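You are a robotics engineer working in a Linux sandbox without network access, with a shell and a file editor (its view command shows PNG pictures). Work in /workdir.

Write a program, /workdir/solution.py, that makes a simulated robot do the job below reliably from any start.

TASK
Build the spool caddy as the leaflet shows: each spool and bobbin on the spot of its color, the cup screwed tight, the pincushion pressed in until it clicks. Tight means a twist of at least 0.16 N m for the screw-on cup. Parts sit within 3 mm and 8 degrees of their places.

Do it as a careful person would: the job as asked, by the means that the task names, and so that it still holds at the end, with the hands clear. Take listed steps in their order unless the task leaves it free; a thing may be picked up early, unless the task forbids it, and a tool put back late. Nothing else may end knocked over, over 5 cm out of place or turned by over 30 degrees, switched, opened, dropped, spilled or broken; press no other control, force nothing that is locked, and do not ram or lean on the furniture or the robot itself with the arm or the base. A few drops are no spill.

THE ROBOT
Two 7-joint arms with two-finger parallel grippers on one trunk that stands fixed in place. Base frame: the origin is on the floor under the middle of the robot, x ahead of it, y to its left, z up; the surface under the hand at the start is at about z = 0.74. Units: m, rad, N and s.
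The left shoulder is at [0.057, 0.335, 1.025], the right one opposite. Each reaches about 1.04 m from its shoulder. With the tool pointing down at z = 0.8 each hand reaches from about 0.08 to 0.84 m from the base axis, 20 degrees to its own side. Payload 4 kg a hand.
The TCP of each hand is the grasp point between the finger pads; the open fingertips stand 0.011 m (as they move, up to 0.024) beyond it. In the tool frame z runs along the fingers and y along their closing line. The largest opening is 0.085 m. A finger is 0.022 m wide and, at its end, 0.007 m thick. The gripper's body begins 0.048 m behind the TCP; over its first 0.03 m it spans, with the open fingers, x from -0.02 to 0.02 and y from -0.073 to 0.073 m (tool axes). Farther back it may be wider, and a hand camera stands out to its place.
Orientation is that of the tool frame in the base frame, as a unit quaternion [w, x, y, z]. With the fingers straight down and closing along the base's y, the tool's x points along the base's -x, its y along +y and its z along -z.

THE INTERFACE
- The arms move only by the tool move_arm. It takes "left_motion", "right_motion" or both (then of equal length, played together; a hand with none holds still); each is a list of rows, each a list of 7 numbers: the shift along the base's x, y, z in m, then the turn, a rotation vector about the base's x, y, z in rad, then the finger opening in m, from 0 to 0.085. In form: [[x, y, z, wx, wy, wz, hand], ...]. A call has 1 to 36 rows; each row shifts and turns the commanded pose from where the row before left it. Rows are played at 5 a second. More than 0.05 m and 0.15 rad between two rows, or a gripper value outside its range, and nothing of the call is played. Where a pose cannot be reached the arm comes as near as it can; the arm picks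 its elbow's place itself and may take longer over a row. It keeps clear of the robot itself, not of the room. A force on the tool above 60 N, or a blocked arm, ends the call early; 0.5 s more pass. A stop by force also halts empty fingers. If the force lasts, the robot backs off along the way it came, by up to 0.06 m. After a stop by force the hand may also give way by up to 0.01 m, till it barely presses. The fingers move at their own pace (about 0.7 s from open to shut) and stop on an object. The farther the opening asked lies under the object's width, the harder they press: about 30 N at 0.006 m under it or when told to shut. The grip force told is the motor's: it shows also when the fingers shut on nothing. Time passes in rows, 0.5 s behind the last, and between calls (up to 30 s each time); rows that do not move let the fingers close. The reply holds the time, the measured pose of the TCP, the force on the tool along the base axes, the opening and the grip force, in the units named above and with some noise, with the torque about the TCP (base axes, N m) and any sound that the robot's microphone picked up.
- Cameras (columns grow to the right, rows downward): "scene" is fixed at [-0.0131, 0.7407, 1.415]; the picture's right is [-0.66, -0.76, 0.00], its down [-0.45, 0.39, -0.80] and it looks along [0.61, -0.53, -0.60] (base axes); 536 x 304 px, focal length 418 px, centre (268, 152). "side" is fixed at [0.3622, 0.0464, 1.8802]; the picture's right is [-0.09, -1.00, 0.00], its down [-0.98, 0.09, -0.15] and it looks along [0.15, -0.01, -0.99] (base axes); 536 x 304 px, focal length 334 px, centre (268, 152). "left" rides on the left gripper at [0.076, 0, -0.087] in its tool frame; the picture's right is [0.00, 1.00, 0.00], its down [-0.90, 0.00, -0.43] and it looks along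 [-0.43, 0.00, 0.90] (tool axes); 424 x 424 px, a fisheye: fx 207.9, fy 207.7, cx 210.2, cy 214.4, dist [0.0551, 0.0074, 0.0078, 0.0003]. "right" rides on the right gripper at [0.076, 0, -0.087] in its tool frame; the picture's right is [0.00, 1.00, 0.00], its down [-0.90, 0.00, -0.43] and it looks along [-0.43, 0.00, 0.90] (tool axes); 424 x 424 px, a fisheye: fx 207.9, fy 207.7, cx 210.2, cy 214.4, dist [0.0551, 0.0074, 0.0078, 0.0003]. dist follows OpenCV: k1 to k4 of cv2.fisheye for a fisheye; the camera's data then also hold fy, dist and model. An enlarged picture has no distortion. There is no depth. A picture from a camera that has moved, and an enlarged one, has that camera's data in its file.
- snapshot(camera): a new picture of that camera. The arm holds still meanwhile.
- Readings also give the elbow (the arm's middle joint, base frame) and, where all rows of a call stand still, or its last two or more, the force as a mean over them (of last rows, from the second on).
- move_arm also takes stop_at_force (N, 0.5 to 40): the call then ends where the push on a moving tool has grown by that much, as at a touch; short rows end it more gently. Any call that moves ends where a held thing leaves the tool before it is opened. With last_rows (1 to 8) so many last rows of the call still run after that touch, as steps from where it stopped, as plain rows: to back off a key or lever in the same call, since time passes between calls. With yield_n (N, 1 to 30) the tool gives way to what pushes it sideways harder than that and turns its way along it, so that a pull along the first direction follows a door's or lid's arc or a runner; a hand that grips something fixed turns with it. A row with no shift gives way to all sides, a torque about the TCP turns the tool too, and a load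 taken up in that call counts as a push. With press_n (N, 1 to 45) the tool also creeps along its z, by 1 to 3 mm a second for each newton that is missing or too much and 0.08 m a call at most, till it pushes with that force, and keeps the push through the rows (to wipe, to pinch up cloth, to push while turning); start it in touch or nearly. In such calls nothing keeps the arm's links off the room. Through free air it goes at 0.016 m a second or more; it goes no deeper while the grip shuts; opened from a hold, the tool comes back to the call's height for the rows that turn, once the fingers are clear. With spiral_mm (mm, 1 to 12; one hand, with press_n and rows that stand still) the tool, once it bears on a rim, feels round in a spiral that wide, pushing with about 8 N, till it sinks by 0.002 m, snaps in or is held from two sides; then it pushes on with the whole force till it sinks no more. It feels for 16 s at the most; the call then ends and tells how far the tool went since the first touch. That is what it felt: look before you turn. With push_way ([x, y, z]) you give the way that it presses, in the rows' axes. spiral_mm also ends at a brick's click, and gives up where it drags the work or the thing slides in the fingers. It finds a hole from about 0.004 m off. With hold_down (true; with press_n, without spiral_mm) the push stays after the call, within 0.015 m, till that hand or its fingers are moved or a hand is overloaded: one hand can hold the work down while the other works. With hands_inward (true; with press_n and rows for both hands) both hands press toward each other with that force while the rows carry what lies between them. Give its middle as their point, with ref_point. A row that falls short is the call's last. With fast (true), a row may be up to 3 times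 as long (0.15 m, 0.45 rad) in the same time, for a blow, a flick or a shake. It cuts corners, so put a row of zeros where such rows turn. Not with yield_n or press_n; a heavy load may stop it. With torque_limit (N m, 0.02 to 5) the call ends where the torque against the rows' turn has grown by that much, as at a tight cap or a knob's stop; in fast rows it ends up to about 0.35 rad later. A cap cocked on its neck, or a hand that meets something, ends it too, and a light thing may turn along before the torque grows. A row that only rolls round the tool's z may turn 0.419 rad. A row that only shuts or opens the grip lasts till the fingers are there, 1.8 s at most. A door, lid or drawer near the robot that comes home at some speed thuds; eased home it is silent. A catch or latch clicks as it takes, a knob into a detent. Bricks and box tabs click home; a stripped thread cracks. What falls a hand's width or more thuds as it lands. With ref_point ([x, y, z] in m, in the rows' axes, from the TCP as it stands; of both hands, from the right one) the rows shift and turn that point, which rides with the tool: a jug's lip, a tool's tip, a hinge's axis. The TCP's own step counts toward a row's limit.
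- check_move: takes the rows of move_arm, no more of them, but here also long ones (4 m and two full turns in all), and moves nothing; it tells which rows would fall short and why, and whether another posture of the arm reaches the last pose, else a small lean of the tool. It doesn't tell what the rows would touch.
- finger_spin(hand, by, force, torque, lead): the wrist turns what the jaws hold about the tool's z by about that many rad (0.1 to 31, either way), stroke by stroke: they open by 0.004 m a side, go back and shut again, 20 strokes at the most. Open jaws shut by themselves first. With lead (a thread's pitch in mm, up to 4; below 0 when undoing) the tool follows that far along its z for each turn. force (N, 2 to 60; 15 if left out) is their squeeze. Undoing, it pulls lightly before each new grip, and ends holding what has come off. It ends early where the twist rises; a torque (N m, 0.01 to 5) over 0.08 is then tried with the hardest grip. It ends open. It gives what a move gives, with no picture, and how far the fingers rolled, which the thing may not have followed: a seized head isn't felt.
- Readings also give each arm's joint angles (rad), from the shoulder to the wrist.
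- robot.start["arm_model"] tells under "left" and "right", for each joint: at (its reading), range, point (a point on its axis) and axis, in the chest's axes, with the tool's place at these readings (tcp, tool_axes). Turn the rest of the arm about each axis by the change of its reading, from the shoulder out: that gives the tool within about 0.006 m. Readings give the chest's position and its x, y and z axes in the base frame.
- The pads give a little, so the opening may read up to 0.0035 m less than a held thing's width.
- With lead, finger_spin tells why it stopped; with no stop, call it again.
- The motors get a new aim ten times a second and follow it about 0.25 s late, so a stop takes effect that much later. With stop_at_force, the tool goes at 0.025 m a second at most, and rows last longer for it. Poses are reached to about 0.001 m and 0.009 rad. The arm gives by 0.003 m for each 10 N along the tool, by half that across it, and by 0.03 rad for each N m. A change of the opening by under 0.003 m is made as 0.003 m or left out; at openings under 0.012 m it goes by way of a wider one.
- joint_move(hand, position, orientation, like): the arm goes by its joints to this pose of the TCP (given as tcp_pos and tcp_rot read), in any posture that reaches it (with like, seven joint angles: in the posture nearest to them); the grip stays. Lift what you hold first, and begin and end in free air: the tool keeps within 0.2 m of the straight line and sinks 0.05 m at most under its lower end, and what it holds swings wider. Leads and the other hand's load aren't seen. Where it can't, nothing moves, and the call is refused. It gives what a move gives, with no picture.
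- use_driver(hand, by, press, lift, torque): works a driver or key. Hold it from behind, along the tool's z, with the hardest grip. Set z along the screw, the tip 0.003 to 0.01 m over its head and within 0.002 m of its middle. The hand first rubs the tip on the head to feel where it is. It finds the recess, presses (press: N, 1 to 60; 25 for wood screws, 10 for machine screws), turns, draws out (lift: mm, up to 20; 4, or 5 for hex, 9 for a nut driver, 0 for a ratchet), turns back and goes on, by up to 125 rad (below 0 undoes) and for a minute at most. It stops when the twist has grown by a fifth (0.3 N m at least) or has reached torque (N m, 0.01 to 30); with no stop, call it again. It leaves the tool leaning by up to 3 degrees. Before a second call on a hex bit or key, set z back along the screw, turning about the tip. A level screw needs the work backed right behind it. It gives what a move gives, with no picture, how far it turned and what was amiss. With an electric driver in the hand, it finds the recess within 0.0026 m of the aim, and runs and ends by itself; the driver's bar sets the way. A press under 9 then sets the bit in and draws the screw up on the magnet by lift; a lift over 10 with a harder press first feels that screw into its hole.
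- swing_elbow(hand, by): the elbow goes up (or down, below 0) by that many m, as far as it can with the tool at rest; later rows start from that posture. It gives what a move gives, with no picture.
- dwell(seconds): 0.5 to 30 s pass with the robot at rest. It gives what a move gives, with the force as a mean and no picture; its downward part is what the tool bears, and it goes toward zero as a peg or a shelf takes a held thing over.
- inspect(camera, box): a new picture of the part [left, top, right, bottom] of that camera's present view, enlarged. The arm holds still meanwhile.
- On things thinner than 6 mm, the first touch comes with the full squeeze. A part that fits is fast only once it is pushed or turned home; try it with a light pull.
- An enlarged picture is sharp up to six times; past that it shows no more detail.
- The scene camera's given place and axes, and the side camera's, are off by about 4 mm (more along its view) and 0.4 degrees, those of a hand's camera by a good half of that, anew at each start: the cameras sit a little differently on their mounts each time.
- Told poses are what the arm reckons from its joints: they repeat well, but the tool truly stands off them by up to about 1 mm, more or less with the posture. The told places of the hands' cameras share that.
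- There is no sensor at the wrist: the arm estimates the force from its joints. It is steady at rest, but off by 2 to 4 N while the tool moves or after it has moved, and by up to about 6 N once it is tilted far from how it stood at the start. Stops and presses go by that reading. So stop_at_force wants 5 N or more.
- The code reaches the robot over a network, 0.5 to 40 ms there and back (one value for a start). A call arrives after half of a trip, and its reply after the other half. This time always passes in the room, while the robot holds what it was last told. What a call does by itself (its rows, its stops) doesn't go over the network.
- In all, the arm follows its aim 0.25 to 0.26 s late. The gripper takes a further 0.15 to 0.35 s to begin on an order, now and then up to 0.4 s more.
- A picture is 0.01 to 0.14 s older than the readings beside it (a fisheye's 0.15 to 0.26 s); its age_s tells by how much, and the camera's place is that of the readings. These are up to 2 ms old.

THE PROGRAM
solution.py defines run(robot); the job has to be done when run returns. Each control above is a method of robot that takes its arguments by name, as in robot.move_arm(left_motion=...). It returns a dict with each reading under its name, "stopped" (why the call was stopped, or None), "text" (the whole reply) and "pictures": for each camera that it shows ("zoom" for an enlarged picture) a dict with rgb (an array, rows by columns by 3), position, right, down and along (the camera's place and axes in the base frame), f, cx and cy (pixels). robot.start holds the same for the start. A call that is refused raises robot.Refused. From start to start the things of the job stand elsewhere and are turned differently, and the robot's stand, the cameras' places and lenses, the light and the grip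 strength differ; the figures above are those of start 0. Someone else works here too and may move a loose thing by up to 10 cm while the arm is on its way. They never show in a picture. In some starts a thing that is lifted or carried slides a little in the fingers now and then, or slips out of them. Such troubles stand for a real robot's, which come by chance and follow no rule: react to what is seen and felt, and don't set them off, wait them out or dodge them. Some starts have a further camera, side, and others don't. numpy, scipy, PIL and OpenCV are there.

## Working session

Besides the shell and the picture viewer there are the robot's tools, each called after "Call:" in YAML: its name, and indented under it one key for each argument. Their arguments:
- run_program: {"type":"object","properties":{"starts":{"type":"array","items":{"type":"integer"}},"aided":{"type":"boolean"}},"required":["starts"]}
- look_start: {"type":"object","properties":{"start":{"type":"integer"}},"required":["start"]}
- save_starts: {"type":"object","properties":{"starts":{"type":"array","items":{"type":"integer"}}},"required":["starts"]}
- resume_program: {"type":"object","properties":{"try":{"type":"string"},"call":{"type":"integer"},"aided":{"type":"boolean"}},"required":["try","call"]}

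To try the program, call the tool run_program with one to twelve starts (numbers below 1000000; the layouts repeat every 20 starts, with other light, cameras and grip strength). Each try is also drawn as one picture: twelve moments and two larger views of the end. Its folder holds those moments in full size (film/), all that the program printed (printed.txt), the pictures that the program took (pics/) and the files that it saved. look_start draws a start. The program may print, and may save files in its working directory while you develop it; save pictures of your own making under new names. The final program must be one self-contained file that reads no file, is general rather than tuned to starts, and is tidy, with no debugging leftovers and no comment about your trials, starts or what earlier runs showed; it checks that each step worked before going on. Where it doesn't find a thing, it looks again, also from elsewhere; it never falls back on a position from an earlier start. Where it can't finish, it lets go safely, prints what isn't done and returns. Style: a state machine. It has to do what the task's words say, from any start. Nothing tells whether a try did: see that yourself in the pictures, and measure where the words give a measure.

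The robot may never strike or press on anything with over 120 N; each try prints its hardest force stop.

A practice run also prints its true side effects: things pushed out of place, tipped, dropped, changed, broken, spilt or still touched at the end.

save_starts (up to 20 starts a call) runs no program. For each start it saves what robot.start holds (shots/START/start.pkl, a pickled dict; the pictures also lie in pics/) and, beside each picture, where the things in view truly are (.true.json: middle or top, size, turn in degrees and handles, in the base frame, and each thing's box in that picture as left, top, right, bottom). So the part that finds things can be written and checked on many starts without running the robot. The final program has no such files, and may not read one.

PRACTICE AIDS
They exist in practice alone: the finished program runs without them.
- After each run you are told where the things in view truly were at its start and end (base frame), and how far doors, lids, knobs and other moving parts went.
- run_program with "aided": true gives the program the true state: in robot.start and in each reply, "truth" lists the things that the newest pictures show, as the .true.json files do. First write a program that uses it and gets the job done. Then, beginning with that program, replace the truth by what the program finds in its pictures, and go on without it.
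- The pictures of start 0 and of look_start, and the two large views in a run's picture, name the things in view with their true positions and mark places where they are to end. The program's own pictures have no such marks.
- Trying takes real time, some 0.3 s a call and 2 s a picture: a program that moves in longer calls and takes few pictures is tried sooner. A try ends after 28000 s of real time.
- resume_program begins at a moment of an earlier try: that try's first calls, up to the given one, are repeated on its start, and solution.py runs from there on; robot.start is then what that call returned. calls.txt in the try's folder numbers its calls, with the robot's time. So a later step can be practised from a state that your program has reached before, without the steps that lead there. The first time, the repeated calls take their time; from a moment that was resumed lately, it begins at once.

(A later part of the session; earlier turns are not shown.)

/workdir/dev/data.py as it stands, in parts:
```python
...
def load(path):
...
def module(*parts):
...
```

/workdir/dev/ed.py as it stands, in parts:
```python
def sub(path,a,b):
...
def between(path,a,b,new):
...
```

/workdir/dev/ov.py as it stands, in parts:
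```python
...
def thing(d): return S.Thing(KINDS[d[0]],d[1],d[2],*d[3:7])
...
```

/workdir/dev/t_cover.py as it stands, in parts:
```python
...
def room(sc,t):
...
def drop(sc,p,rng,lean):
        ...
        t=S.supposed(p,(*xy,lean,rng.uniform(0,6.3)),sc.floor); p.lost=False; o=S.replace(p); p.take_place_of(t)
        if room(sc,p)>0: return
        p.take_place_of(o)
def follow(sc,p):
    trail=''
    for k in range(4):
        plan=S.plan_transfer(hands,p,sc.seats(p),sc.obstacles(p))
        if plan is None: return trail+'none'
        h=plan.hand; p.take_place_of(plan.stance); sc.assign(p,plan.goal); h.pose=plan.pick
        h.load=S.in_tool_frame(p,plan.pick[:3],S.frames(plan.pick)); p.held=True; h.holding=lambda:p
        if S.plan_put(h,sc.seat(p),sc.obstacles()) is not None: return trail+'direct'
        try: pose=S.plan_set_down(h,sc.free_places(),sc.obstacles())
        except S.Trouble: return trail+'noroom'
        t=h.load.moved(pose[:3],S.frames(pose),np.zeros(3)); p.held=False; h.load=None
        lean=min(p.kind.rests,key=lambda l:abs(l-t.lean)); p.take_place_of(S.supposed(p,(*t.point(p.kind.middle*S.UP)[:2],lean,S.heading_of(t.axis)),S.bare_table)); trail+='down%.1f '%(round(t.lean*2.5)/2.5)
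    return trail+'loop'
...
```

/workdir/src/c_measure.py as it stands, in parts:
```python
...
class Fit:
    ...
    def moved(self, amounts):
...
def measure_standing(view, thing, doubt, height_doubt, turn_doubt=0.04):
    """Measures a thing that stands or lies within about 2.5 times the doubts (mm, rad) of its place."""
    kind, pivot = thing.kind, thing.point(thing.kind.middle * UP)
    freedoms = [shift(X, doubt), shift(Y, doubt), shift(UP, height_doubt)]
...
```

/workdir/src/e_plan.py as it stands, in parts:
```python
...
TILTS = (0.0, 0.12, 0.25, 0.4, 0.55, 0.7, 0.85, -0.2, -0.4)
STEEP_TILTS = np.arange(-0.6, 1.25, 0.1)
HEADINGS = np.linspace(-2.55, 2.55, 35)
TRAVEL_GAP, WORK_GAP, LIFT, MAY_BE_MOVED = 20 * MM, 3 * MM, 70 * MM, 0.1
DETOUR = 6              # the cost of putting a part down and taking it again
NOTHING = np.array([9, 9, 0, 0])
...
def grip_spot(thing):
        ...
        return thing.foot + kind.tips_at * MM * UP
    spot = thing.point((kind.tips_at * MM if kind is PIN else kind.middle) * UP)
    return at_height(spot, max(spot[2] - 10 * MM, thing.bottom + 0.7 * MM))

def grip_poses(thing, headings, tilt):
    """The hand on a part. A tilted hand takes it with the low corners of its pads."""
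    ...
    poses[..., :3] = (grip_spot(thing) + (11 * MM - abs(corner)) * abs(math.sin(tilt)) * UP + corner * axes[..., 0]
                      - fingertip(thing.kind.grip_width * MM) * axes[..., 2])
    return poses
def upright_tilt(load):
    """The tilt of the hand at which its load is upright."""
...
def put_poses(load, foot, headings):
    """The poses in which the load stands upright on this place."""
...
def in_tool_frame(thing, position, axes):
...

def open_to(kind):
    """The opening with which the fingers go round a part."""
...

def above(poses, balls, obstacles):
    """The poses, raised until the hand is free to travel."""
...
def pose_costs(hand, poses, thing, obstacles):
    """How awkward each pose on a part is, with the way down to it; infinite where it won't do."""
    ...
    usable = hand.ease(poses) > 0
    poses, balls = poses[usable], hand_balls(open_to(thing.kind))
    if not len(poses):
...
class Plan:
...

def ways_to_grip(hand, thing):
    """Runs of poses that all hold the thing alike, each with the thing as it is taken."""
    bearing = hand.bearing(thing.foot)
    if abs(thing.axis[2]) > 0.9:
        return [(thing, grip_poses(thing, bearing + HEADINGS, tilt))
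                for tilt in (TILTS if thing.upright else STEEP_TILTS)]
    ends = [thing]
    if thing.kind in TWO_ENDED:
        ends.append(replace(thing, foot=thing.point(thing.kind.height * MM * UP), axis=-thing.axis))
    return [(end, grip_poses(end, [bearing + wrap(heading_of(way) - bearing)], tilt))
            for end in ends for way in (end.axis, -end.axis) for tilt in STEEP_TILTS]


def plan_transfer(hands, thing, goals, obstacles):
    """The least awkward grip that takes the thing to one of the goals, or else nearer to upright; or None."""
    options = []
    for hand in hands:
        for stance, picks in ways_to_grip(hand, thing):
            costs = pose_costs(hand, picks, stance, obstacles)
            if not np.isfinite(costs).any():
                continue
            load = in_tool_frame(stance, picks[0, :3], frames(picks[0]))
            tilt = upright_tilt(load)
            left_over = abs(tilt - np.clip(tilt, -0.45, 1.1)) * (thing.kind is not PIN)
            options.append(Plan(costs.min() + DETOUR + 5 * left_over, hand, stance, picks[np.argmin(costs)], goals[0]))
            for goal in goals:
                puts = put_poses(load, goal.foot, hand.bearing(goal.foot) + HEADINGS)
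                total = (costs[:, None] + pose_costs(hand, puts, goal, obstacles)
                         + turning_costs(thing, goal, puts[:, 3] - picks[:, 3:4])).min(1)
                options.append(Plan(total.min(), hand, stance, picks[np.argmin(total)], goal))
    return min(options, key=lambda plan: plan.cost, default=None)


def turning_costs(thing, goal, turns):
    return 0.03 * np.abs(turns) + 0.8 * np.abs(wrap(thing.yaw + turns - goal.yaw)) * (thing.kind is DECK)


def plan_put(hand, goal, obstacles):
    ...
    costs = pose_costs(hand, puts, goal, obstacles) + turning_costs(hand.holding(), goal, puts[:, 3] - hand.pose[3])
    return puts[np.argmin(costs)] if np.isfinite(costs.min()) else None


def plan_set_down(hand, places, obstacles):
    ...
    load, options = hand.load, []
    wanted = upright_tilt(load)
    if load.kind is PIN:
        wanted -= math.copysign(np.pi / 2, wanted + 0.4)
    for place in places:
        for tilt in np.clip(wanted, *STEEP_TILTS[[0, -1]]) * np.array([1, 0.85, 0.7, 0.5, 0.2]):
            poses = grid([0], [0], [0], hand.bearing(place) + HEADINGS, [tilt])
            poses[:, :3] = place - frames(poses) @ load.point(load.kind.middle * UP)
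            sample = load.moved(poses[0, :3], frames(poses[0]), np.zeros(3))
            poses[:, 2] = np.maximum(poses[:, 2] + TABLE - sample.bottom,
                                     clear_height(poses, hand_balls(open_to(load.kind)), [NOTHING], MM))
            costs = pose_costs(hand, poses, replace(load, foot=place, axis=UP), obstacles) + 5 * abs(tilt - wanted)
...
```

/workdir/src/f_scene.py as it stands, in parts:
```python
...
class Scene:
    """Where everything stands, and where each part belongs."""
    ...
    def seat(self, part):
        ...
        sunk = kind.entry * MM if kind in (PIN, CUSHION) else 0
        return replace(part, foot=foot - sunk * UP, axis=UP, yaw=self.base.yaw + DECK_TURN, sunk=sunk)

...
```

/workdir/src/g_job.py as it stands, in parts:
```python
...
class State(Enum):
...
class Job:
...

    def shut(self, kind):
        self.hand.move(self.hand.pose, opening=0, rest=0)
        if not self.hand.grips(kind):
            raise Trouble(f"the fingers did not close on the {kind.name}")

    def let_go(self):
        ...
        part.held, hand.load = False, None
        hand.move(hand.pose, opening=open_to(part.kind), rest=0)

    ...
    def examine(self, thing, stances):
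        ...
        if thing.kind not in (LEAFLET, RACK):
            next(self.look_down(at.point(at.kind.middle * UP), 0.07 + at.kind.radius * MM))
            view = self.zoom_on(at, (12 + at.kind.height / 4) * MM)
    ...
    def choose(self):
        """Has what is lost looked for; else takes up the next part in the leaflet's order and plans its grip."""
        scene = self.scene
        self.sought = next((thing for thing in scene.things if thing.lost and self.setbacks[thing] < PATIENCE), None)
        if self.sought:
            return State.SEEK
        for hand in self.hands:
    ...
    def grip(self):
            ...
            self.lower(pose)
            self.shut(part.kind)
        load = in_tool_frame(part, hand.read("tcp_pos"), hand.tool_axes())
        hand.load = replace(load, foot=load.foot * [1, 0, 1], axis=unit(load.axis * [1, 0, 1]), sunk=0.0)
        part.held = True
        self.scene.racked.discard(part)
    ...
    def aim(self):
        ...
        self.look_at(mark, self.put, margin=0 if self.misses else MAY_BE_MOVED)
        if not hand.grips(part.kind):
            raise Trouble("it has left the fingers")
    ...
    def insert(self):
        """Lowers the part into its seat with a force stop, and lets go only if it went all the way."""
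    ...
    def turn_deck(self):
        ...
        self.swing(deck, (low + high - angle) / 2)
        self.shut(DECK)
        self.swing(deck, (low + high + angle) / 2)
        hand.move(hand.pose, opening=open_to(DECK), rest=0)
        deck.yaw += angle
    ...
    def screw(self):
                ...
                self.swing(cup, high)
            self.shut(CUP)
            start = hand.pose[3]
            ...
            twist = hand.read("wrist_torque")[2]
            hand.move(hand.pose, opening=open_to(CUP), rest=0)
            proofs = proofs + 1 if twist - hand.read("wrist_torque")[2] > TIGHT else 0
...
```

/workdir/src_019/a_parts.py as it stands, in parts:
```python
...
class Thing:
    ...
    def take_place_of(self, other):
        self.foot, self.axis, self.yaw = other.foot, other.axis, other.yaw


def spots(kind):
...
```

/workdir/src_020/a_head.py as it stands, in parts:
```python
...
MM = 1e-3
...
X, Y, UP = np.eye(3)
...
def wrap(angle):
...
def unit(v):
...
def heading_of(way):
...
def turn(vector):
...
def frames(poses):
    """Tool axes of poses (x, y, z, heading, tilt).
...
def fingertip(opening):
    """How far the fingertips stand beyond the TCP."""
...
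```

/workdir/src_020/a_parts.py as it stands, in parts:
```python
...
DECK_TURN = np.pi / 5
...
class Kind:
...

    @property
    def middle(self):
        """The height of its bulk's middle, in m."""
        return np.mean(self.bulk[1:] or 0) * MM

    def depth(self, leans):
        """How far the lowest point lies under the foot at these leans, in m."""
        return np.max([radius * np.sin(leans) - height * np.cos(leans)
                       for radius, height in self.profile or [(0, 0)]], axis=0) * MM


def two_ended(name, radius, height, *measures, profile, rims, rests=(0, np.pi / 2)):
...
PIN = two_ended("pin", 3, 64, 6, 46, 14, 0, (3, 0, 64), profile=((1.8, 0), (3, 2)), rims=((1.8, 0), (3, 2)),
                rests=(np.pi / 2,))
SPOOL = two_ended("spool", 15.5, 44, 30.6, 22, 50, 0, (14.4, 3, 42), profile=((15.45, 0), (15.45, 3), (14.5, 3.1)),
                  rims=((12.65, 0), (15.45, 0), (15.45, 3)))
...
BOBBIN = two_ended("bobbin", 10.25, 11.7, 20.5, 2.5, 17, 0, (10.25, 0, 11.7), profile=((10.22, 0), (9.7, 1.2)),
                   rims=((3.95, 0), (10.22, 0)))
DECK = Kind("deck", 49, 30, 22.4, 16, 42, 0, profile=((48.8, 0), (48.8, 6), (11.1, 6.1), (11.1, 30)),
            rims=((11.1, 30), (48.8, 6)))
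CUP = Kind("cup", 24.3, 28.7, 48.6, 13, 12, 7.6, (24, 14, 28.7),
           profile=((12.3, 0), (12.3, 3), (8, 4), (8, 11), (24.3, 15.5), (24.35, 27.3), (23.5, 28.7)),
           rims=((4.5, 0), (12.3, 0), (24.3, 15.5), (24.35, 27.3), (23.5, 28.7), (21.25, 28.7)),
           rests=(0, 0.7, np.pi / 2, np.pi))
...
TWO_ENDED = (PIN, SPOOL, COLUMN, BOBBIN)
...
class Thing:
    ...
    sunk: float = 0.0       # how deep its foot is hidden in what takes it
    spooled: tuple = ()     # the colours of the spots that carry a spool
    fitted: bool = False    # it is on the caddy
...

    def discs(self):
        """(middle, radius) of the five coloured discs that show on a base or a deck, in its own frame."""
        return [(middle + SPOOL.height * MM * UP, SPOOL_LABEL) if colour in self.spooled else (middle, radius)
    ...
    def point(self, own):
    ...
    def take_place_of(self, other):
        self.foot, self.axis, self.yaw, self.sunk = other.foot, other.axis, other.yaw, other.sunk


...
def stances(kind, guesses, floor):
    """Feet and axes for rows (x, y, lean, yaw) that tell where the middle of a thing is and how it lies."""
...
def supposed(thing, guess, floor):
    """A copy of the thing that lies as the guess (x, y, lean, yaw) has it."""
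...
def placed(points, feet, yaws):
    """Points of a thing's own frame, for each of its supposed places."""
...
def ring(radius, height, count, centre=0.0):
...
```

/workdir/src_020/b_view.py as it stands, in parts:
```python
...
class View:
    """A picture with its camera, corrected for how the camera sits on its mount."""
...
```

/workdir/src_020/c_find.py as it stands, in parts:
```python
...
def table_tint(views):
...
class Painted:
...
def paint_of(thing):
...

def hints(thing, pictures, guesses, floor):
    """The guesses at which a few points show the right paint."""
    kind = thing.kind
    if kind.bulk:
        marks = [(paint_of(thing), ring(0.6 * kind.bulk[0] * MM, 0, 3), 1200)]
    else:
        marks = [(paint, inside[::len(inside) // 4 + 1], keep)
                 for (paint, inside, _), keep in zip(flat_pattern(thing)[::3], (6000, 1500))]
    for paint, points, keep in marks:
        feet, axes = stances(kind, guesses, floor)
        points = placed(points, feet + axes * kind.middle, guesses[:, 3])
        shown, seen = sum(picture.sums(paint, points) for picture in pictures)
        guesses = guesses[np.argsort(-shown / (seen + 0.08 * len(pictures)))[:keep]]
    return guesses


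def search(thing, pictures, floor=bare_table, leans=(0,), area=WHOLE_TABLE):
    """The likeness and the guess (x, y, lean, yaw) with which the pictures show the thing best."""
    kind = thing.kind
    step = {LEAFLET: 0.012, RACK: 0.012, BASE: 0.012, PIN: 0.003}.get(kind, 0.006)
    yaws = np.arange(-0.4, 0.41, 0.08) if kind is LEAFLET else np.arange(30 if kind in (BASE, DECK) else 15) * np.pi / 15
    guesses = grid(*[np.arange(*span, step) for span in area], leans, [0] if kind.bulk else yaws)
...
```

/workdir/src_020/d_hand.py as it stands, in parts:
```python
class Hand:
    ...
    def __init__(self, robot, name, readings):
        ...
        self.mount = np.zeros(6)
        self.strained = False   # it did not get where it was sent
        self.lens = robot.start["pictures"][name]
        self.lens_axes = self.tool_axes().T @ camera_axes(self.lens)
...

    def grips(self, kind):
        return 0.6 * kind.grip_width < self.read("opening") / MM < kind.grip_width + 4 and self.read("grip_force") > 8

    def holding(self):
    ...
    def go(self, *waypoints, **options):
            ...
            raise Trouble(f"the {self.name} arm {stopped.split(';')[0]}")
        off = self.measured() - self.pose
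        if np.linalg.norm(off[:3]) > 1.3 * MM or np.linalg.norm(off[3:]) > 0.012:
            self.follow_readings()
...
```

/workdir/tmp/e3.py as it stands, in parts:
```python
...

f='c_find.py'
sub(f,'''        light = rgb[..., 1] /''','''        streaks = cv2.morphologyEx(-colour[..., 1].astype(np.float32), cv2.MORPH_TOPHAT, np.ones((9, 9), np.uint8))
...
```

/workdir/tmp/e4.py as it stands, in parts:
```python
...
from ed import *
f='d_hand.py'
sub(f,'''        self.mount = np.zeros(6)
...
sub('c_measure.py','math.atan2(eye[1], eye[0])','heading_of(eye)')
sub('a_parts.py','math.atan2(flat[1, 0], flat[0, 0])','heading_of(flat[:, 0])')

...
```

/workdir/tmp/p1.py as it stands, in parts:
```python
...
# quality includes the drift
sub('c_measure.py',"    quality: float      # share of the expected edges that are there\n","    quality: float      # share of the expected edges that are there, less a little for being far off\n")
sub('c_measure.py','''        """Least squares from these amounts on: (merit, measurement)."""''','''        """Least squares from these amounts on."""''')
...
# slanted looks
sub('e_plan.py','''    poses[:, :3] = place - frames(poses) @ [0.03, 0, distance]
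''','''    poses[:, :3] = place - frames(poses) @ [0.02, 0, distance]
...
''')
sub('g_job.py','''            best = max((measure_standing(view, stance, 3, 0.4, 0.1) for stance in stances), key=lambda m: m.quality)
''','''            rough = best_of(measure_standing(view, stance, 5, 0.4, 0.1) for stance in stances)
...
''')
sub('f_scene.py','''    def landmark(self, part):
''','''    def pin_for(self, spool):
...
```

View /workdir/tmp/a.png

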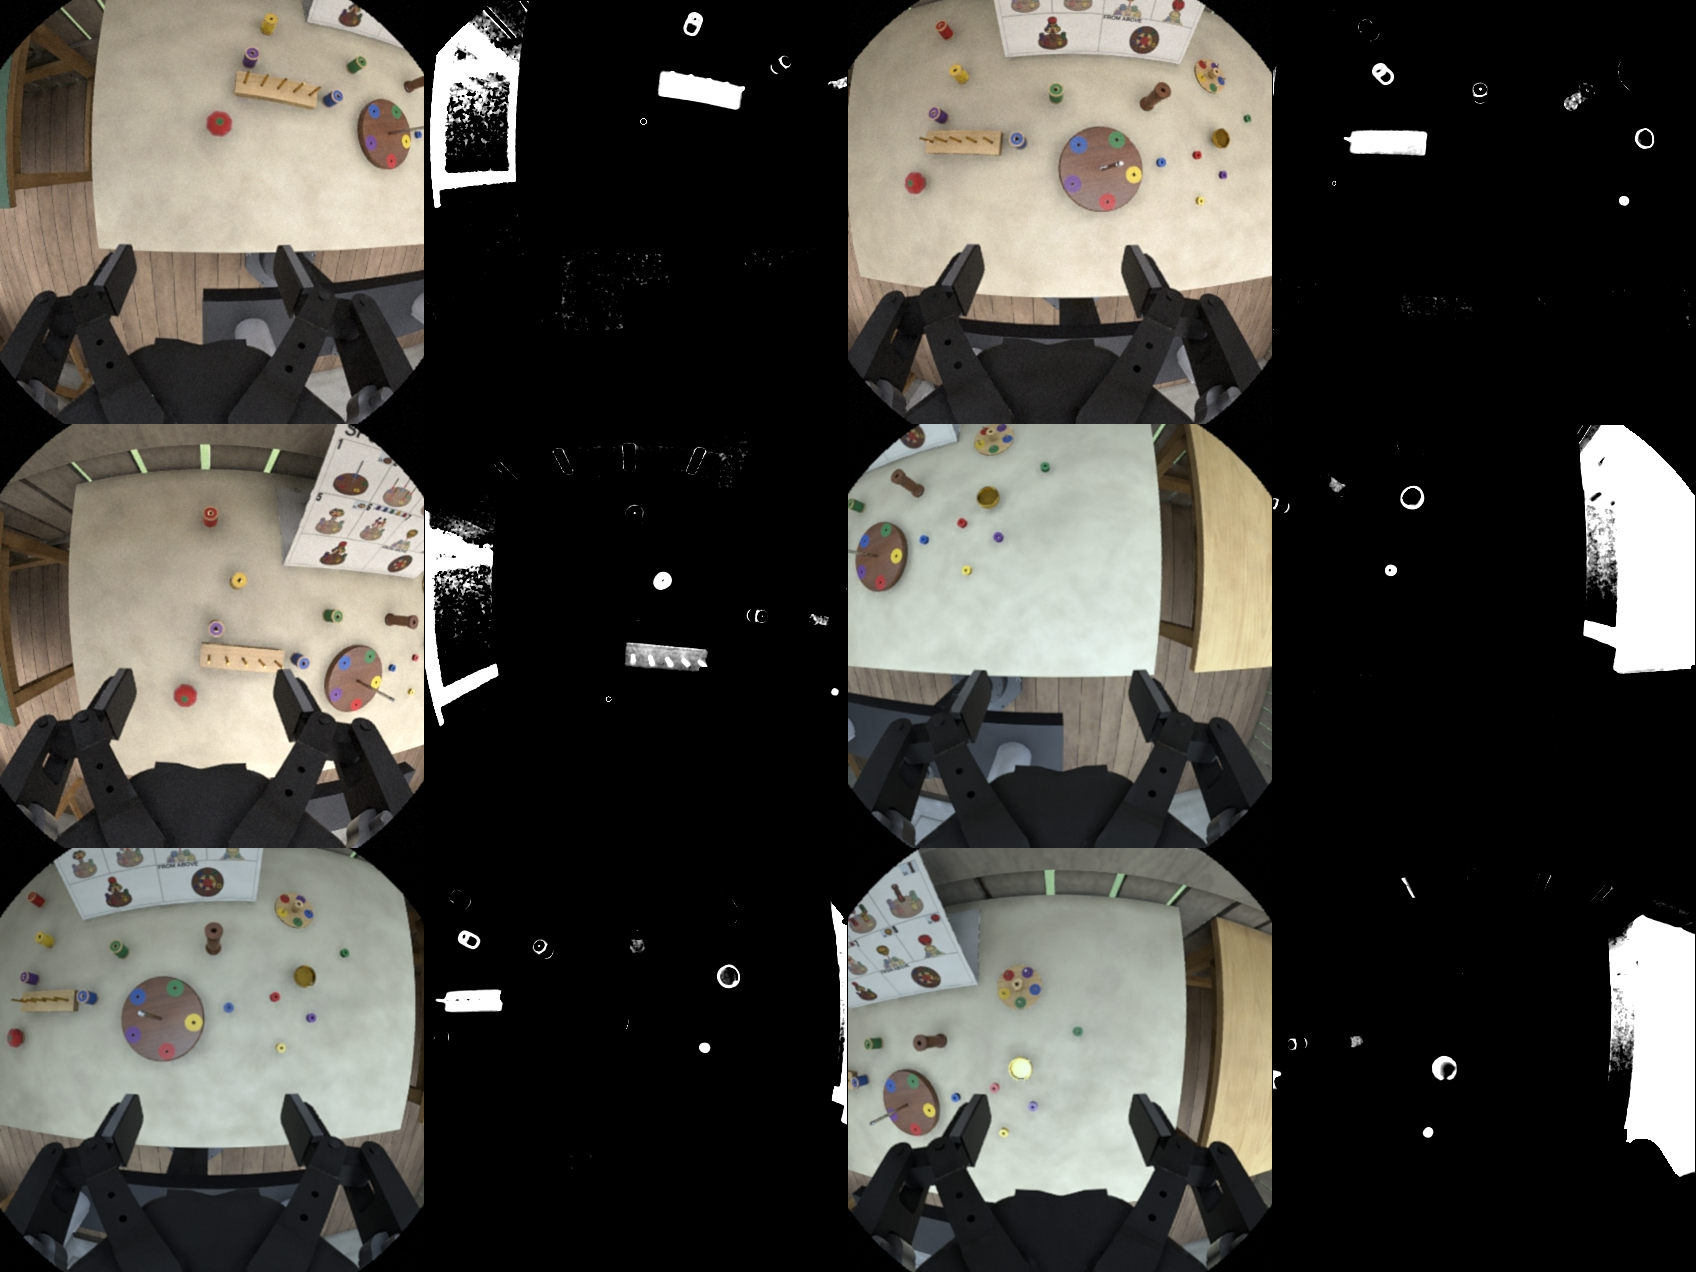

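```bash
cd /workdir && cat > tmp/q.py <<'EOF'
import sys; sys.path.insert(0,'/workdir/dev')
from data import *
S=module(); np.set_printoptions(precision=3,suppress=True,linewidth=200)
L=load('/workdir/runs/021_start108')
V={h:[S.View(r['pictures'][h],np.zeros(6)) for n,k,r in L if n=='snapshot' and k['camera']==h][:3] for h in ('left','right')}
P=[S.Painted(v,S.table_tint(V[h])) for h in V for v in V[h]]; sc=S.Scene()
S.find_all([sc.leaflet,sc.base,sc.deck],P)
G=S.grid(*[np.arange(*s,0.012) for s in S.WHOLE_TABLE],[0],np.arange(15)*np.pi/15)
H=S.hints(sc.rack,P,G,S.bare_table); near=np.linalg.norm(H[:,:2]-[0.659,0.306],axis=1)<0.05
print(len(G),len(H),near.sum()); s=S.likeness(sc.rack,P,H); o=np.argsort(-s)[:14]; print(np.c_[H[o],s[o]])
Gn=G[np.linalg.norm(G[:,:2]-[0.659,0.306],axis=1)<0.05]; s=S.likeness(sc.rack,P,Gn); o=np.argsort(-s)[:6]; print(np.c_[Gn[o],s[o]])
EOF
python3 tmp/q.py
```

```text
157080 6000 8
[[ 0.664  0.34   0.     1.466  0.311]
 [ 0.664  0.352  0.     1.466  0.301]
 [ 0.664  0.364  0.     1.466  0.262]
 [ 0.664  0.376  0.     1.466  0.248]
 [ 0.46  -0.764  0.     2.723  0.223]
 [ 0.46  -0.776  0.     2.932  0.179]
 [ 0.472 -0.716  0.     0.     0.174]
 [ 0.724  0.316  0.     0.     0.171]
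 [ 0.82  -0.776  0.     1.466  0.168]
 [ 0.592  0.292  0.     2.932  0.167]
 [ 0.376 -0.752  0.     0.838  0.162]
 [ 0.592  0.28   0.     2.932  0.161]
 [ 0.676  0.316  0.     1.257  0.161]
 [ 0.724  0.328  0.     0.     0.16 ]]
[[0.664 0.304 0.    1.466 0.379]
 [0.664 0.34  0.    1.466 0.311]
 [0.664 0.328 0.    1.466 0.309]
 [0.652 0.304 0.    1.466 0.308]
 [0.664 0.316 0.    1.466 0.305]
 [0.664 0.352 0.    1.466 0.301]]
```

```bash
cd /workdir && cat > tmp/p2.py <<'EOF'
import sys; sys.path.insert(0,'/workdir/dev')
from ed import *
between('c_find.py','def hints(','def search(','''def hints(thing, pictures, guesses, floor):
    """The guesses at which a few points show the right paint, and a few points round them do not."""
    kind = thing.kind
    if kind.bulk:
        marks = [(paint_of(thing), ring(0.6 * kind.bulk[0] * MM, 0, 3), 1200)]
    else:
        marks = [(paint, inside[::len(inside) // 4 + 1], keep)
                 for (paint, inside, _), keep in zip(flat_pattern(thing)[::3], (6000, 1500))]
    for paint, points, keep in marks:
        scores = np.zeros(len(guesses))
        for sign, spread, most in ((1, 0, 10 * keep), (-0.5, 0.045, keep)):
            feet, axes = stances(kind, guesses, floor)
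            probes = placed(points + spread * unit(points - points.mean(0)), feet + axes * kind.middle, guesses[:, 3])
            shown, seen = sum(picture.sums(paint, probes) for picture in pictures)
            scores = scores + sign * shown / (seen + 0.08 * len(pictures))
            best = np.argsort(-scores)[:most]
            guesses, scores = guesses[best], scores[best]
    return guesses


''')
sub('g_job.py','''        hand.load = replace(load, foot=load.foot * [1, 0, 1], axis=unit(load.axis * [1, 0, 1]), sunk=0.0)
''','''        squared = turn(np.cross(load.axis, load.axis * [1, 0, 1]))
        hand.load = replace(load.moved(-load.foot * Y, squared, load.foot), sunk=0.0)
''')
EOF
python3 tmp/p2.py && python3 dev/t_rack.py 021_start108 021_start101 | cut -c1-60 && (python3 dev/t_survey.py 0 1 2 3 4 5 6 7 8 9 > tmp/o1 & python3 dev/t_survey.py 10 11 12 13 14 15 16 17 18 19 > tmp/o2; wait; cat tmp/o1 tmp/o2)
```

```text
021_start108 5 0.57 err [0.44 2.36] [0.32 0.34 0.34 0.36 0.3
021_start101 5 0.58 err [2.64 0.6 ] [0.22 0.26 0.25 0.27 0.2
0 6 8.3s max 0.0023 []
1 6 8.3s max 0.0030 []
2 6 8.5s max 0.0027 []
3 6 8.7s max 0.0029 []
4 6 8.3s max 0.0035 []
5 6 8.3s max 0.0024 []
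6 6 8.1s max 0.0036 []
7 6 8.1s max 0.0033 []
8 6 8.0s max 0.0036 []
9 6 7.6s max 0.0029 []
10 6 8.5s max 0.0021 []
11 6 8.2s max 0.0026 []
12 6 8.4s max 0.0064 ['green spool']
13 6 8.3s max 0.0021 []
14 6 8.4s max 0.0019 []
15 6 8.4s max 0.0022 []
16 6 8.2s max 0.0054 ['leaflet']
17 6 8.1s max 0.0018 []
18 6 7.9s max 0.0031 []
19 6 7.6s max 0.0034 []
```

```bash
cd /workdir && n=$(grep -n "fell short" runs/021_start105/log.txt | head -1 | cut -d: -f1); sed -n "$((n-9)),$((n+9))p" runs/021_start105/log.txt | cut -c1-330
```

```text
  #334 move_arm l n=1  t=600.7 p[0.5537, 0.0537, 0.9049] F[-1.0, 0.5, 2.8] Tz0.07 op0.0445 g0.0 q[3.06, -0.92, 1.98, 1.46, 0.96, 1.25, -0.92]  
  #335 move_arm l n=6  t=602.4 p[0.554, 0.0536, 0.9749] F[-0.4, -0.7, -0.8] Tz-0.06 op0.0445 g0.1 q[3.06, -0.85, 1.92, 1.34, 0.89, 1.39, -0.85]  
== choose blue spool left
== seek blue spool left
  #336 move_arm l n=15  t=606.7 p[0.5603, 0.0727, 0.9601] F[-2.0, 1.3, 0.2] Tz-0.05 op0.0853 g0.0 q[3.04, -1.07, 1.65, 1.21, 1.08, 1.67, 0.74]  
  #337 snapshot {'camera': 'left'}
  #338 move_arm l n=12  t=609.7 p[0.5388, 0.0656, 0.9602] F[-0.3, 1.1, -0.5] Tz-0.06 op0.0853 g0.1 q[3.06, -0.95, 1.84, 1.27, 0.9, 1.54, -0.43]  
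  #339 snapshot {'camera': 'left'}
  #340 move_arm l n=14  t=611.5 p[0.5399, 0.0568, 0.9597] F[-1.4, 3.1, 0.6] Tz-0.18 op0.0853 g0.1 q[3.06, -1.05, 1.67, 1.25, 1.04, 1.65, -1.06]  
!! seek (blue spool): the left arm fell short of its pose
== recover blue spool left
  #341 move_arm l n=2  t=612.4 p[0.54, 0.0568, 0.96] F[-1.7, 2.8, -0.3] Tz-0.09 op0.0853 g0.1 q[3.06, -1.06, 1.65, 1.25, 1.06, 1.66, -1.06]  
  #342 move_arm l n=4  t=613.2 p[0.5405, 0.0585, 0.972] F[-2.5, 0.5, -0.9] Tz-0.1 op0.0853 g0.0 q[3.06, -1.03, 1.67, 1.23, 1.02, 1.66, -1.04]  
  #343 joint_move l n=0 {'position': [0.4196, 0.4502, 1.0802], 'orientation': [-0.002, 0.992, 0.001, 0.123], 'like': [-0.326, -0.002, 0.073, 1.78, -0.099, 1.134, 0.429]} t=622.4 p[0.4197, 0.4503, 1.0796] F[-0.8, -0.5, 1.4] Tz0.01 op0.0853 g0.0 q[-0.17, -0.0, 0.23, 1.79, -0.1, 1.13, 0.43]  
== choose blue spool left
== seek blue spool left
  #344 move_arm l n=20  t=627.1 p[0.5602, 0.0727, 0.9608] F[-2.6, 0.8, -0.3] Tz0.0 op0.0853 g0.1 q[0.35, 0.68, -0.24, 1.18, 0.15, 1.3, 1.29]  
  #345 snapshot {'camera': 'left'}
  #346 move_arm l n=12  t=630.1 p[0.5388, 0.0656, 0.9605] F[-0.4, 0.0, -0.6] Tz-0.08 op0.0853 g0.0 q[0.52, 0.63, 0.04, 1.25, -0.02, 1.26, 0.18]  
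```

```bash
cd /workdir && cat > dev/qmax.py <<'EOF'
import sys,pickle,glob,numpy as np
np.set_printoptions(precision=2,suppress=True,linewidth=200)
for run in sorted(sum([glob.glob('/workdir/runs/'+a) for a in sys.argv[1:]],[])):
    L=pickle.load(open(run+'/log.pkl','rb'))
    if run.endswith('101'): print([j['range'] for j in L[0][2]['arm_model']['left']['joints']] if 'joints' in L[0][2]['arm_model']['left'] else L[0][2]['arm_model']['left'])
    print(run[-13:],*[np.abs([r[h+'_joint angles'] for n,k,r in L if 'left_tcp_pos' in r]).max(0) for h in ('left','right')])
EOF
python3 dev/qmax.py '016*' '019*' '02*' | cut -c1-400
```

```text
ns/016_start0 [1.72 1.29 2.41 1.83 0.98 1.72 2.75] [1.72 1.4  1.54 1.78 1.11 1.7  2.45]
ns/016_start1 [1.77 1.21 2.25 1.84 0.94 1.72 2.51] [1.72 1.23 1.8  1.8  0.93 1.7  2.44]
s/016_start10 [1.72 1.14 2.16 1.82 0.77 1.66 2.79] [1.73 1.36 1.59 1.77 1.13 1.76 2.5 ]
s/016_start11 [1.72 1.26 1.66 1.86 1.05 1.78 2.49] [1.22 1.34 1.02 1.81 0.89 1.64 2.36]
s/016_start12 [1.6  1.12 1.27 1.8  0.61 1.67 2.52] [1.72 1.35 1.65 1.99 1.   1.79 2.51]
ns/016_start3 [1.71 1.19 1.52 1.78 1.03 1.69 2.52] [1.73 0.86 1.49 1.78 0.73 1.72 2.46]
ns/016_start4 [1.72 1.31 1.81 2.01 1.36 1.74 2.53] [1.72 1.37 1.82 1.78 0.93 1.71 2.5 ]
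ns/016_start5 [1.73 1.18 1.49 2.   0.83 1.75 2.67] [1.74 0.82 1.49 1.79 0.71 1.68 2.46]
ns/016_start6 [0.79 1.18 0.73 1.92 0.67 1.67 2.54] [1.69 1.19 1.42 1.95 0.97 1.74 2.42]
ns/016_start7 [1.72 1.3  1.64 1.78 1.   1.71 2.52] [0.9  1.36 1.13 1.78 0.74 1.7  2.49]
ns/016_start8 [1.7  1.32 1.55 1.77 1.15 1.73 2.67] [1.72 1.31 1.68 1.78 1.06 1.72 2.54]
ns/016_start9 [1.7  1.19 1.45 1.77 0.83 1.76 2.29] [1.54 1.28 1.19 1.78 0.87 1.7  2.46]
s/019_start16 [1.54 1.62 1.43 1.94 1.53 1.67 2.49] [1.73 1.71 1.62 2.08 1.58 1.77 2.48]
s/019_start19 [1.63 1.5  1.32 2.18 1.03 1.74 2.48] [1.67 1.69 1.7  2.19 1.88 1.78 2.67]
s/020_start10 [1.3  1.18 0.86 1.8  0.63 1.66 2.79] [1.71 1.32 1.45 1.77 1.   1.76 2.5 ]
ns/020_start3 [0.83 1.1  0.74 2.03 0.52 1.68 2.52] [1.08 1.13 0.96 1.78 0.87 1.73 2.46]
{'at': [-0.49253, 0.55152, -0.8135, 1.43292, 0.40352, 1.33029, 2.79916], 'range': [[-3.05433, 3.05433], [-2.19911, 2.19911], [-3.05433, 3.05433], [0.03491, 2.53073], [-3.05433, 3.05433], [-2.04204, 2.04204], [-3.05433, 3.05433]], 'point': [[0.06, 0.33, -0.1284], [0.0575, 0.3347, 0.0], [0.1516, 0.3925, 0.1792], [0.2473, 0.4389, 0.3608], [0.4365, 0.3652, 0.3133], [0.5333, 0.3304, 0.288], [0.5331, 0.
/021_start101 [1.25 1.62 1.17 1.84 0.95 1.71 2.8 ] [1.25 1.53 0.84 1.79 0.79 1.71 2.48]
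/021_start102 [1.72 1.58 1.81 2.13 1.36 1.74 2.6 ] [1.08 1.26 0.84 1.96 0.88 1.7  2.5 ]
/021_start105 [3.06 1.55 2.33 2.04 1.08 1.67 2.72] [1.51 1.39 1.13 1.78 1.19 1.72 2.49]
/021_start108 [1.72 1.56 1.81 1.78 1.27 1.7  2.58] [1.72 1.42 1.86 1.78 1.42 1.72 2.5 ]
```

```bash
cd /workdir && cat > tmp/p3.py <<'EOF'
import sys; sys.path.insert(0,'/workdir/dev')
from ed import *
sub('d_hand.py',"        self.strained = False   # it did not get where it was sent\n","        self.strained = False   # it is wound up at the shoulder, or did not get where it was sent\n")
sub('d_hand.py','''        off = self.measured() - self.pose
''','''        self.strained = abs(self.read("joint angles")[0]) > 2.3
        off = self.measured() - self.pose
''')
sub('g_job.py','''        scene = self.scene
        self.sought = next(''','''        scene = self.scene
        if self.hand.strained:
            return State.RECOVER
        self.sought = next(''')
EOF
python3 tmp/p3.py; (python3 dev/t_cover.py 1 60 pin spool > tmp/o1 & python3 dev/t_cover.py 2 50 bobbin column cup cushion > tmp/o2; wait; cat tmp/o1 tmp/o2)
```

```text
   pin none 7 [0.73 0.03 0.77] [ 0.65 -0.76  0.  ] room 0.021 base [0.71 0.08] 1
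   pin none 10 [0.6  0.3  0.74] [ 0.88 -0.47  0.  ] room 0.012 base [0.73 0.01] 4
   pin none 12 [ 0.72 -0.    0.77] [0.51 0.86 0.  ] room 0.011 base [ 0.68 -0.05] 4
pin {'direct': 53, 'down1.6 direct': 4, 'none': 3} 0.6s each
   spool none 0 [0.76 0.18 0.76] [-0.25 -0.97  0.  ] room 0.020 base [0.66 0.1 ] 8
   spool none 5 [0.72 0.18 0.76] [ 0.79 -0.62  0.  ] room 0.007 base [ 0.63 -0.02] 8
   spool none 15 [0.64 0.33 0.76] [0.83 0.56 0.  ] room 0.003 base [ 0.66 -0.12] 9
   spool none 16 [0.84 0.4  0.76] [-0.32  0.95  0.  ] room 0.112 base [ 0.54 -0.01] 8
   spool none 1 [0.71 0.27 0.76] [ 0.87 -0.5   0.  ] room 0.000 base [0.67 0.14] 9
   spool none 3 [0.57 0.01 0.78] [0.42 0.91 0.  ] room 0.002 base [0.62 0.03] 6
   spool none 7 [0.75 0.08 0.78] [-0.7   0.72  0.  ] room 0.009 base [0.71 0.08] 7
   spool none 14 [ 0.73 -0.04  0.78] [ 0.67 -0.75  0.  ] room 0.008 base [ 0.65 -0.03] 8
   spool none 15 [ 0.68 -0.19  0.78] [-0.56  0.83  0.  ] room 0.007 base [ 0.66 -0.12] 7
   spool none 16 [0.95 0.34 0.76] [-0.18 -0.98  0.  ] room 0.060 base [ 0.54 -0.01] 5
   spool none 1 [0.8  0.36 0.76] [ 0.01 -1.    0.  ] room 0.031 base [0.67 0.14] 7
   spool none 2 [0.72 0.   0.76] [-0.5   0.87  0.  ] room 0.005 base [ 0.62 -0.04] 7
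   spool none 5 [ 0.55 -0.07  0.78] [ 0.86 -0.5   0.  ] room 0.014 base [ 0.63 -0.02] 6
   spool none 19 [0.88 0.35 0.76] [-0.4  -0.92  0.  ] room 0.099 base [ 0.61 -0.01] 6
spool {'none': 14, 'direct': 35, 'down0.0 direct': 7, 'down0.4 direct': 3, 'down0.8 direct': 1} 0.3s each
   bobbin none 7 [0.74 0.11 0.86] [0. 0. 1.] room 0.005 base [0.71 0.08] 14
   bobbin none 10 [ 0.74 -0.06  0.77] [-0.99 -0.16  0.  ] room 0.015 base [0.73 0.01] 14
   bobbin none 13 [ 0.42 -0.04  0.77] [-0.93 -0.37  0.  ] room 0.004 base [ 0.48 -0.04] 16
   bobbin none 14 [ 0.67 -0.09  0.77] [0. 0. 1.] room 0.011 base [ 0.65 -0.03] 16
   bobbin none 19 [0.59 0.01 0.86] [0. 0. 1.] room 0.000 base [ 0.61 -0.01] 16
   bobbin none 2 [ 0.62 -0.1   0.77] [0. 0. 1.] room 0.001 base [ 0.62 -0.04] 13
   bobbin none 8 [ 0.49 -0.04  0.75] [-0.88  0.48  0.  ] room 0.011 base [0.6 0. ] 12
   bobbin none 10 [ 0.63 -0.03  0.75] [ 0.05 -1.    0.  ] room 0.005 base [0.73 0.01] 12
   bobbin none 13 [ 0.53 -0.09  0.77] [0. 0. 1.] room 0.005 base [ 0.48 -0.04] 14
   bobbin none 16 [ 0.45 -0.09  0.75] [ 0.87 -0.49  0.  ] room 0.021 base [ 0.54 -0.01] 14
   bobbin none 3 [0.73 0.   0.75] [0. 0. 1.] room 0.013 base [0.62 0.03] 14
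   bobbin none 5 [0.59 0.01 0.77] [0. 0. 1.] room 0.004 base [ 0.63 -0.02] 15
bobbin {'direct': 30, 'down0.0 direct': 7, 'none': 12, 'down0.4 direct': 1} 0.5s each
   column none 3 [0.59 0.03 0.78] [-0.61 -0.79  0.  ] room 0.003 base [0.62 0.03] 10
   column none 11 [0.57 0.08 0.78] [0.76 0.65 0.  ] room 0.004 base [0.64 0.11] 10
   column none 19 [ 0.63 -0.02  0.78] [ 0.14 -0.99  0.  ] room 0.001 base [ 0.61 -0.01] 10
   column none 0 [0.73 0.11 0.78] [-0.77 -0.64  0.  ] room 0.001 base [0.66 0.1 ] 10
   column none 10 [ 0.81 -0.07  0.76] [0.32 0.95 0.  ] room 0.000 base [0.73 0.01] 10
   column none 12 [ 0.77 -0.27  0.76] [ 0.13 -0.99  0.  ] room 0.008 base [ 0.68 -0.05] 10
   column none 9 [ 0.62 -0.01  0.78] [0.44 0.9  0.  ] room 0.007 base [ 0.64 -0.01] 10
column {'direct': 41, 'none': 7, 'down0.4 direct': 1, 'down0.0 direct': 1} 0.3s each
   cup none 8 [0.53 0.03 0.79] [-0.12 -0.63  0.76] room 0.001 base [0.6 0. ] 17
cup {'down1.2 direct': 15, 'direct': 32, 'down1.6 direct': 2, 'none': 1} 0.4s each
   cushion none 4 [0.94 0.37 0.76] [0. 0. 1.] room 0.001 base [0.68 0.14] 18
cushion {'direct': 32, 'down1.2 direct': 15, 'none': 1, 'down0.8 direct': 1, 'down1.6 direct': 1} 0.5s each
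```

```bash
cd /workdir && cat > tmp/p4.py <<'EOF'
import sys,re; sys.path.insert(0,'/workdir/dev')
from ed import *
sub('a_parts.py','''    spooled: tuple = ()     # the colours''','''    endwise: bool = False   # it is taken by its two ends
    spooled: tuple = ()     # the colours''')
sub('a_parts.py','''    def discs(self):
''','''    @property
    def middle(self):
        return self.point(self.kind.middle * UP)

    @property
    def width(self):
        """What the fingers close on, in m."""
        return (self.kind.height if self.endwise else self.kind.grip_width) * MM

    def discs(self):
''')
sub('a_parts.py','''        self.foot, self.axis, self.yaw, self.sunk = other.foot, other.axis, other.yaw, other.sunk
''','''        self.foot, self.axis, self.yaw = other.foot, other.axis, other.yaw
        self.sunk, self.endwise = other.sunk, other.endwise
''')
sub('e_plan.py',"TRAVEL_GAP, WORK_GAP, LIFT, MAY_BE_MOVED = 20 * MM, 3 * MM, 70 * MM, 0.1\n","TRAVEL_GAP, WORK_GAP, LIFT, MAY_BE_MOVED = 20 * MM, 1.5 * MM, 70 * MM, 0.1\n")
sub('e_plan.py','''    spot = thing.point((kind.tips_at * MM if kind is PIN else kind.middle) * UP)
''','''    spot = thing.point(kind.tips_at * MM * UP) if kind is PIN and not thing.endwise else thing.middle
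''')
sub('e_plan.py',"fingertip(thing.kind.grip_width * MM)","fingertip(thing.width)")
between('e_plan.py','def open_to(kind):','def above(','''def open_to(part):
    """The opening with which the fingers go round a part."""
    return part.width + 10 * MM


''')
sub('e_plan.py',"hand_balls(open_to(thing.kind))","hand_balls(open_to(thing))")
sub('e_plan.py',"hand_balls(open_to(load.kind))","hand_balls(open_to(load))")
between('e_plan.py','def ways_to_grip(','def turning_costs(','''def ways_to_grip(hand, thing):
    """Runs of poses that all hold the thing alike, each with the thing as it is taken."""
    bearing, thing = hand.bearing(thing.foot), replace(thing, endwise=False)
    if abs(thing.axis[2]) > 0.9:
        return [(thing, grip_poses(thing, bearing + HEADINGS, tilt))
                for tilt in (TILTS if thing.upright else STEEP_TILTS)]
    takes = [(thing, thing.axis)]
    if thing.kind in TWO_ENDED:
        takes.append((replace(thing, foot=thing.point(thing.kind.height * MM * UP), axis=-thing.axis), thing.axis))
    if thing.kind in (PIN, SPOOL, BOBBIN):
        takes.append((replace(thing, endwise=True), np.cross(thing.axis, UP)))
    return [(taken, grip_poses(taken, [bearing + wrap(heading_of(side * way) - bearing)], tilt))
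            for taken, way in takes for side in (1, -1) for tilt in STEEP_TILTS]


def plan_transfer(hands, thing, goals, obstacles):
    """The least awkward grip that takes the thing to one of the goals, or else to a free place; or None."""
    options = []
    for hand in hands:
        for stance, picks in ways_to_grip(hand, thing):
            costs = pose_costs(hand, picks, stance, obstacles)
            if not np.isfinite(costs).any():
                continue
            load = in_tool_frame(stance, picks[0, :3], frames(picks[0]))
            tilt = upright_tilt(load)
            left_over = 2 if stance.endwise else abs(tilt - np.clip(tilt, -0.45, 1.1)) * (thing.kind is not PIN)
            options.append(Plan(costs.min() + DETOUR + 5 * left_over, hand, stance, picks[np.argmin(costs)], goals[0]))
            for goal in [] if stance.endwise else goals:
                puts = put_poses(load, goal.foot, hand.bearing(goal.foot) + HEADINGS)
                total = (costs[:, None] + pose_costs(hand, puts, goal, obstacles)
                         + turning_costs(thing, goal, puts[:, 3] - picks[:, 3:4])).min(1)
                options.append(Plan(total.min(), hand, stance, picks[np.argmin(total)], goal))
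    return min(options, key=lambda plan: plan.cost, default=None)


''')
sub('e_plan.py',"    return puts[np.argmin(costs)] if np.isfinite(costs.min()) else None\n","    return puts[np.argmin(costs)] if np.isfinite(costs.min()) and not hand.load.endwise else None\n")
sub('e_plan.py','''    wanted = upright_tilt(load)
    if load.kind is PIN:
''','''    wanted = upright_tilt(load)
    if load.endwise:
        wanted = 0.0
    elif load.kind is PIN:
''')
sub('e_plan.py',"load.point(load.kind.middle * UP)","load.middle")
sub('c_measure.py',"thing.point(thing.kind.middle * UP)","thing.middle")
sub('d_hand.py','''    def grips(self, kind):
        return 0.6 * kind.grip_width < self.read("opening") / MM < kind.grip_width + 4 and self.read("grip_force") > 8
''','''    def grips(self, part):
        return 0.6 * part.width < self.read("opening") < part.width + 4 * MM and self.read("grip_force") > 8
''')
sub('f_scene.py',"yaw=self.base.yaw + DECK_TURN, sunk=sunk)","yaw=self.base.yaw + DECK_TURN, sunk=sunk, endwise=False)")
p='/workdir/src/g_job.py'; s=open(p).read()
for a,b in [("open_to(part.kind)","open_to(part)"),("grips(part.kind)","grips(part)"),("grips(kind)","grips(part)"),("shut(part.kind)","shut(part)"),("def shut(self, kind)","def shut(self, part)"),
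  ('close on the {kind.name}','close on the {part}'),("shut(DECK)","shut(deck)"),("open_to(DECK)","open_to(deck)"),("shut(CUP)","shut(cup)"),("open_to(CUP)","open_to(cup)"),("at.point(at.kind.middle * UP)","at.middle"),
  ("load.moved(-load.foot * Y, squared, load.foot)","load.moved(-load.middle * Y, squared, load.middle)")]:
    assert a in s,a; s=s.replace(a,b)
open(p,'w').write(s)
EOF
python3 tmp/p4.py; grep -n "open_to\|grips(" src/*.py | grep -v "part)\|deck)\|cup)"; python3 - <<'EOF'
s=open('/workdir/dev/t_cover.py').read()
s=s.replace("        if room(sc,p)>0: return\n","""        if room(sc,p)>0:
            if lean==np.pi/2 and rng.uniform()<0.6:
                w=np.cross(p.axis,S.UP)*rng.choice([-1,1])*0.002
                for i in range(rng.integers(80)):
                    o=S.replace(p); p.lost=True; t=S.supposed(p,(*(p.middle+w)[:2],lean,S.heading_of(p.axis)),sc.floor); p.lost=False
                    if t.foot[2]>o.foot[2]+1e-4: break
                    if t.foot[2]<o.foot[2]-1e-4: t.foot=t.foot+w*12
                    p.take_place_of(t)
                    if room(sc,p)<0 or not 0.3<p.middle[0]<1.0: p.take_place_of(o); break
            return
""").replace("trail+='down%.1f '%(round(t.lean*2.5)/2.5)","trail+='ends ' if t.endwise else 'down '; p.endwise=False")
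open('/workdir/dev/t_cover.py','w').write(s)
EOF
(python3 dev/t_cover.py 1 80 pin spool > tmp/o1 & python3 dev/t_cover.py 2 60 bobbin column > tmp/o2; wait; cat tmp/o1 tmp/o2)
```

```text
src/e_plan.py:116:    poses, balls = poses[usable], hand_balls(open_to(thing))
src/e_plan.py:244:                                     clear_height(poses, hand_balls(open_to(load)), [NOTHING], MM))
   pin none 6 [ 0.76 -0.08  0.74] [ 0.24 -0.97  0.  ] room 0.000 base [ 0.61 -0.09] 2
   pin none 7 [0.72 0.48 0.74] [ 0.72 -0.69  0.  ] room 0.000 base [0.71 0.08] 4
   pin none 13 [ 0.38 -0.08  0.74] [ 0.69 -0.73  0.  ] room 0.001 base [ 0.48 -0.04] 1
   pin none 2 [0.52 0.22 0.74] [-0.19 -0.98  0.  ] room 0.001 base [ 0.62 -0.04] 3
   pin none 7 [0.78 0.19 0.74] [ 0.91 -0.41  0.  ] room 0.002 base [0.71 0.08] 3
   pin none 12 [0.56 0.13 0.74] [-0.58  0.81  0.  ] room 0.001 base [ 0.68 -0.05] 0
pin {'direct': 63, 'down direct': 6, 'ends direct': 5, 'none': 6} 0.8s each
   spool none 0 [0.66 0.14 0.78] [-0.25  0.97  0.  ] room 0.004 base [0.66 0.1 ] 9
   spool none 5 [0.61 0.28 0.76] [-0.42  0.91  0.  ] room 0.003 base [ 0.63 -0.02] 6
   spool none 6 [ 0.65 -0.07  0.78] [0.89 0.46 0.  ] room 0.002 base [ 0.61 -0.09] 6
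   spool none 4 [0.75 0.04 0.76] [-0.37 -0.93  0.  ] room 0.000 base [0.68 0.14] 5
   spool none 11 [0.6  0.22 0.76] [0.68 0.73 0.  ] room 0.001 base [0.64 0.11] 9
   spool none 4 [0.69 0.25 0.76] [-0.71 -0.7   0.  ] room 0.001 base [0.68 0.14] 6
spool {'none': 6, 'direct': 50, 'down direct': 3, 'ends direct': 21} 0.5s each
   bobbin none 2 [0.56 0.04 0.75] [-0.34 -0.94  0.  ] room 0.000 base [ 0.62 -0.04] 15
   bobbin none 13 [ 0.58 -0.03  0.75] [0. 0. 1.] room 0.003 base [ 0.48 -0.04] 13
   bobbin none 18 [ 0.5  -0.31  0.77] [ 0.43 -0.9   0.  ] room 0.001 base [ 0.47 -0.23] 14
   bobbin none 1 [0.66 0.18 0.86] [0. 0. 1.] room 0.005 base [0.67 0.14] 16
   bobbin none 6 [ 0.54 -0.02  0.75] [ 1.   -0.05  0.  ] room 0.005 base [ 0.61 -0.09] 16
   bobbin none 0 [0.6  0.02 0.75] [0.94 0.34 0.  ] room 0.001 base [0.66 0.1 ] 13
   bobbin none 8 [0.62 0.03 0.86] [1.   0.08 0.  ] room 0.007 base [0.6 0. ] 13
   bobbin none 11 [0.66 0.04 0.77] [-0.02 -1.    0.  ] room 0.001 base [0.64 0.11] 13
   bobbin none 18 [ 0.51 -0.26  0.77] [0. 0. 1.] room 0.003 base [ 0.47 -0.23] 15
bobbin {'direct': 32, 'down direct': 19, 'none': 9} 0.7s each
   column none 6 [ 0.51 -0.16  0.76] [ 0.1  -0.99  0.  ] room 0.002 base [ 0.61 -0.09] 10
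   column none 19 [ 0.61 -0.05  0.78] [-0.95 -0.32  0.  ] room 0.001 base [ 0.61 -0.01] 10
   column none 0 [0.69 0.1  0.78] [0.84 0.54 0.  ] room 0.000 base [0.66 0.1 ] 10
   column none 4 [ 0.8  -0.37  0.76] [-0.16 -0.99  0.  ] room 0.145 base [0.68 0.14] 10
   column none 6 [ 0.63 -0.11  0.78] [-0.71 -0.7   0.  ] room 0.001 base [ 0.61 -0.09] 10
   column none 9 [ 0.9  -0.27  0.76] [-0.77  0.64  0.  ] room 0.048 base [ 0.64 -0.01] 10
   column none 15 [ 0.61 -0.22  0.76] [-0.76  0.64  0.  ] room 0.002 base [ 0.66 -0.12] 10
   column none 17 [ 0.8  -0.36  0.76] [-0.94  0.34  0.  ] room 0.048 base [ 0.44 -0.02] 10
   column none 0 [ 0.7  -0.07  0.76] [ 0.42 -0.91  0.  ] room 0.006 base [0.66 0.1 ] 10
   column none 9 [ 0.86 -0.23  0.76] [ 0.21 -0.98  0.  ] room 0.001 base [ 0.64 -0.01] 10
   column none 13 [ 0.52 -0.14  0.76] [0.82 0.57 0.  ] room 0.001 base [ 0.48 -0.04] 10
   column none 17 [ 0.8  -0.35  0.76] [0.16 0.99 0.  ] room 0.018 base [ 0.44 -0.02] 10
column {'direct': 45, 'none': 12, 'down direct': 3} 0.3s each
```

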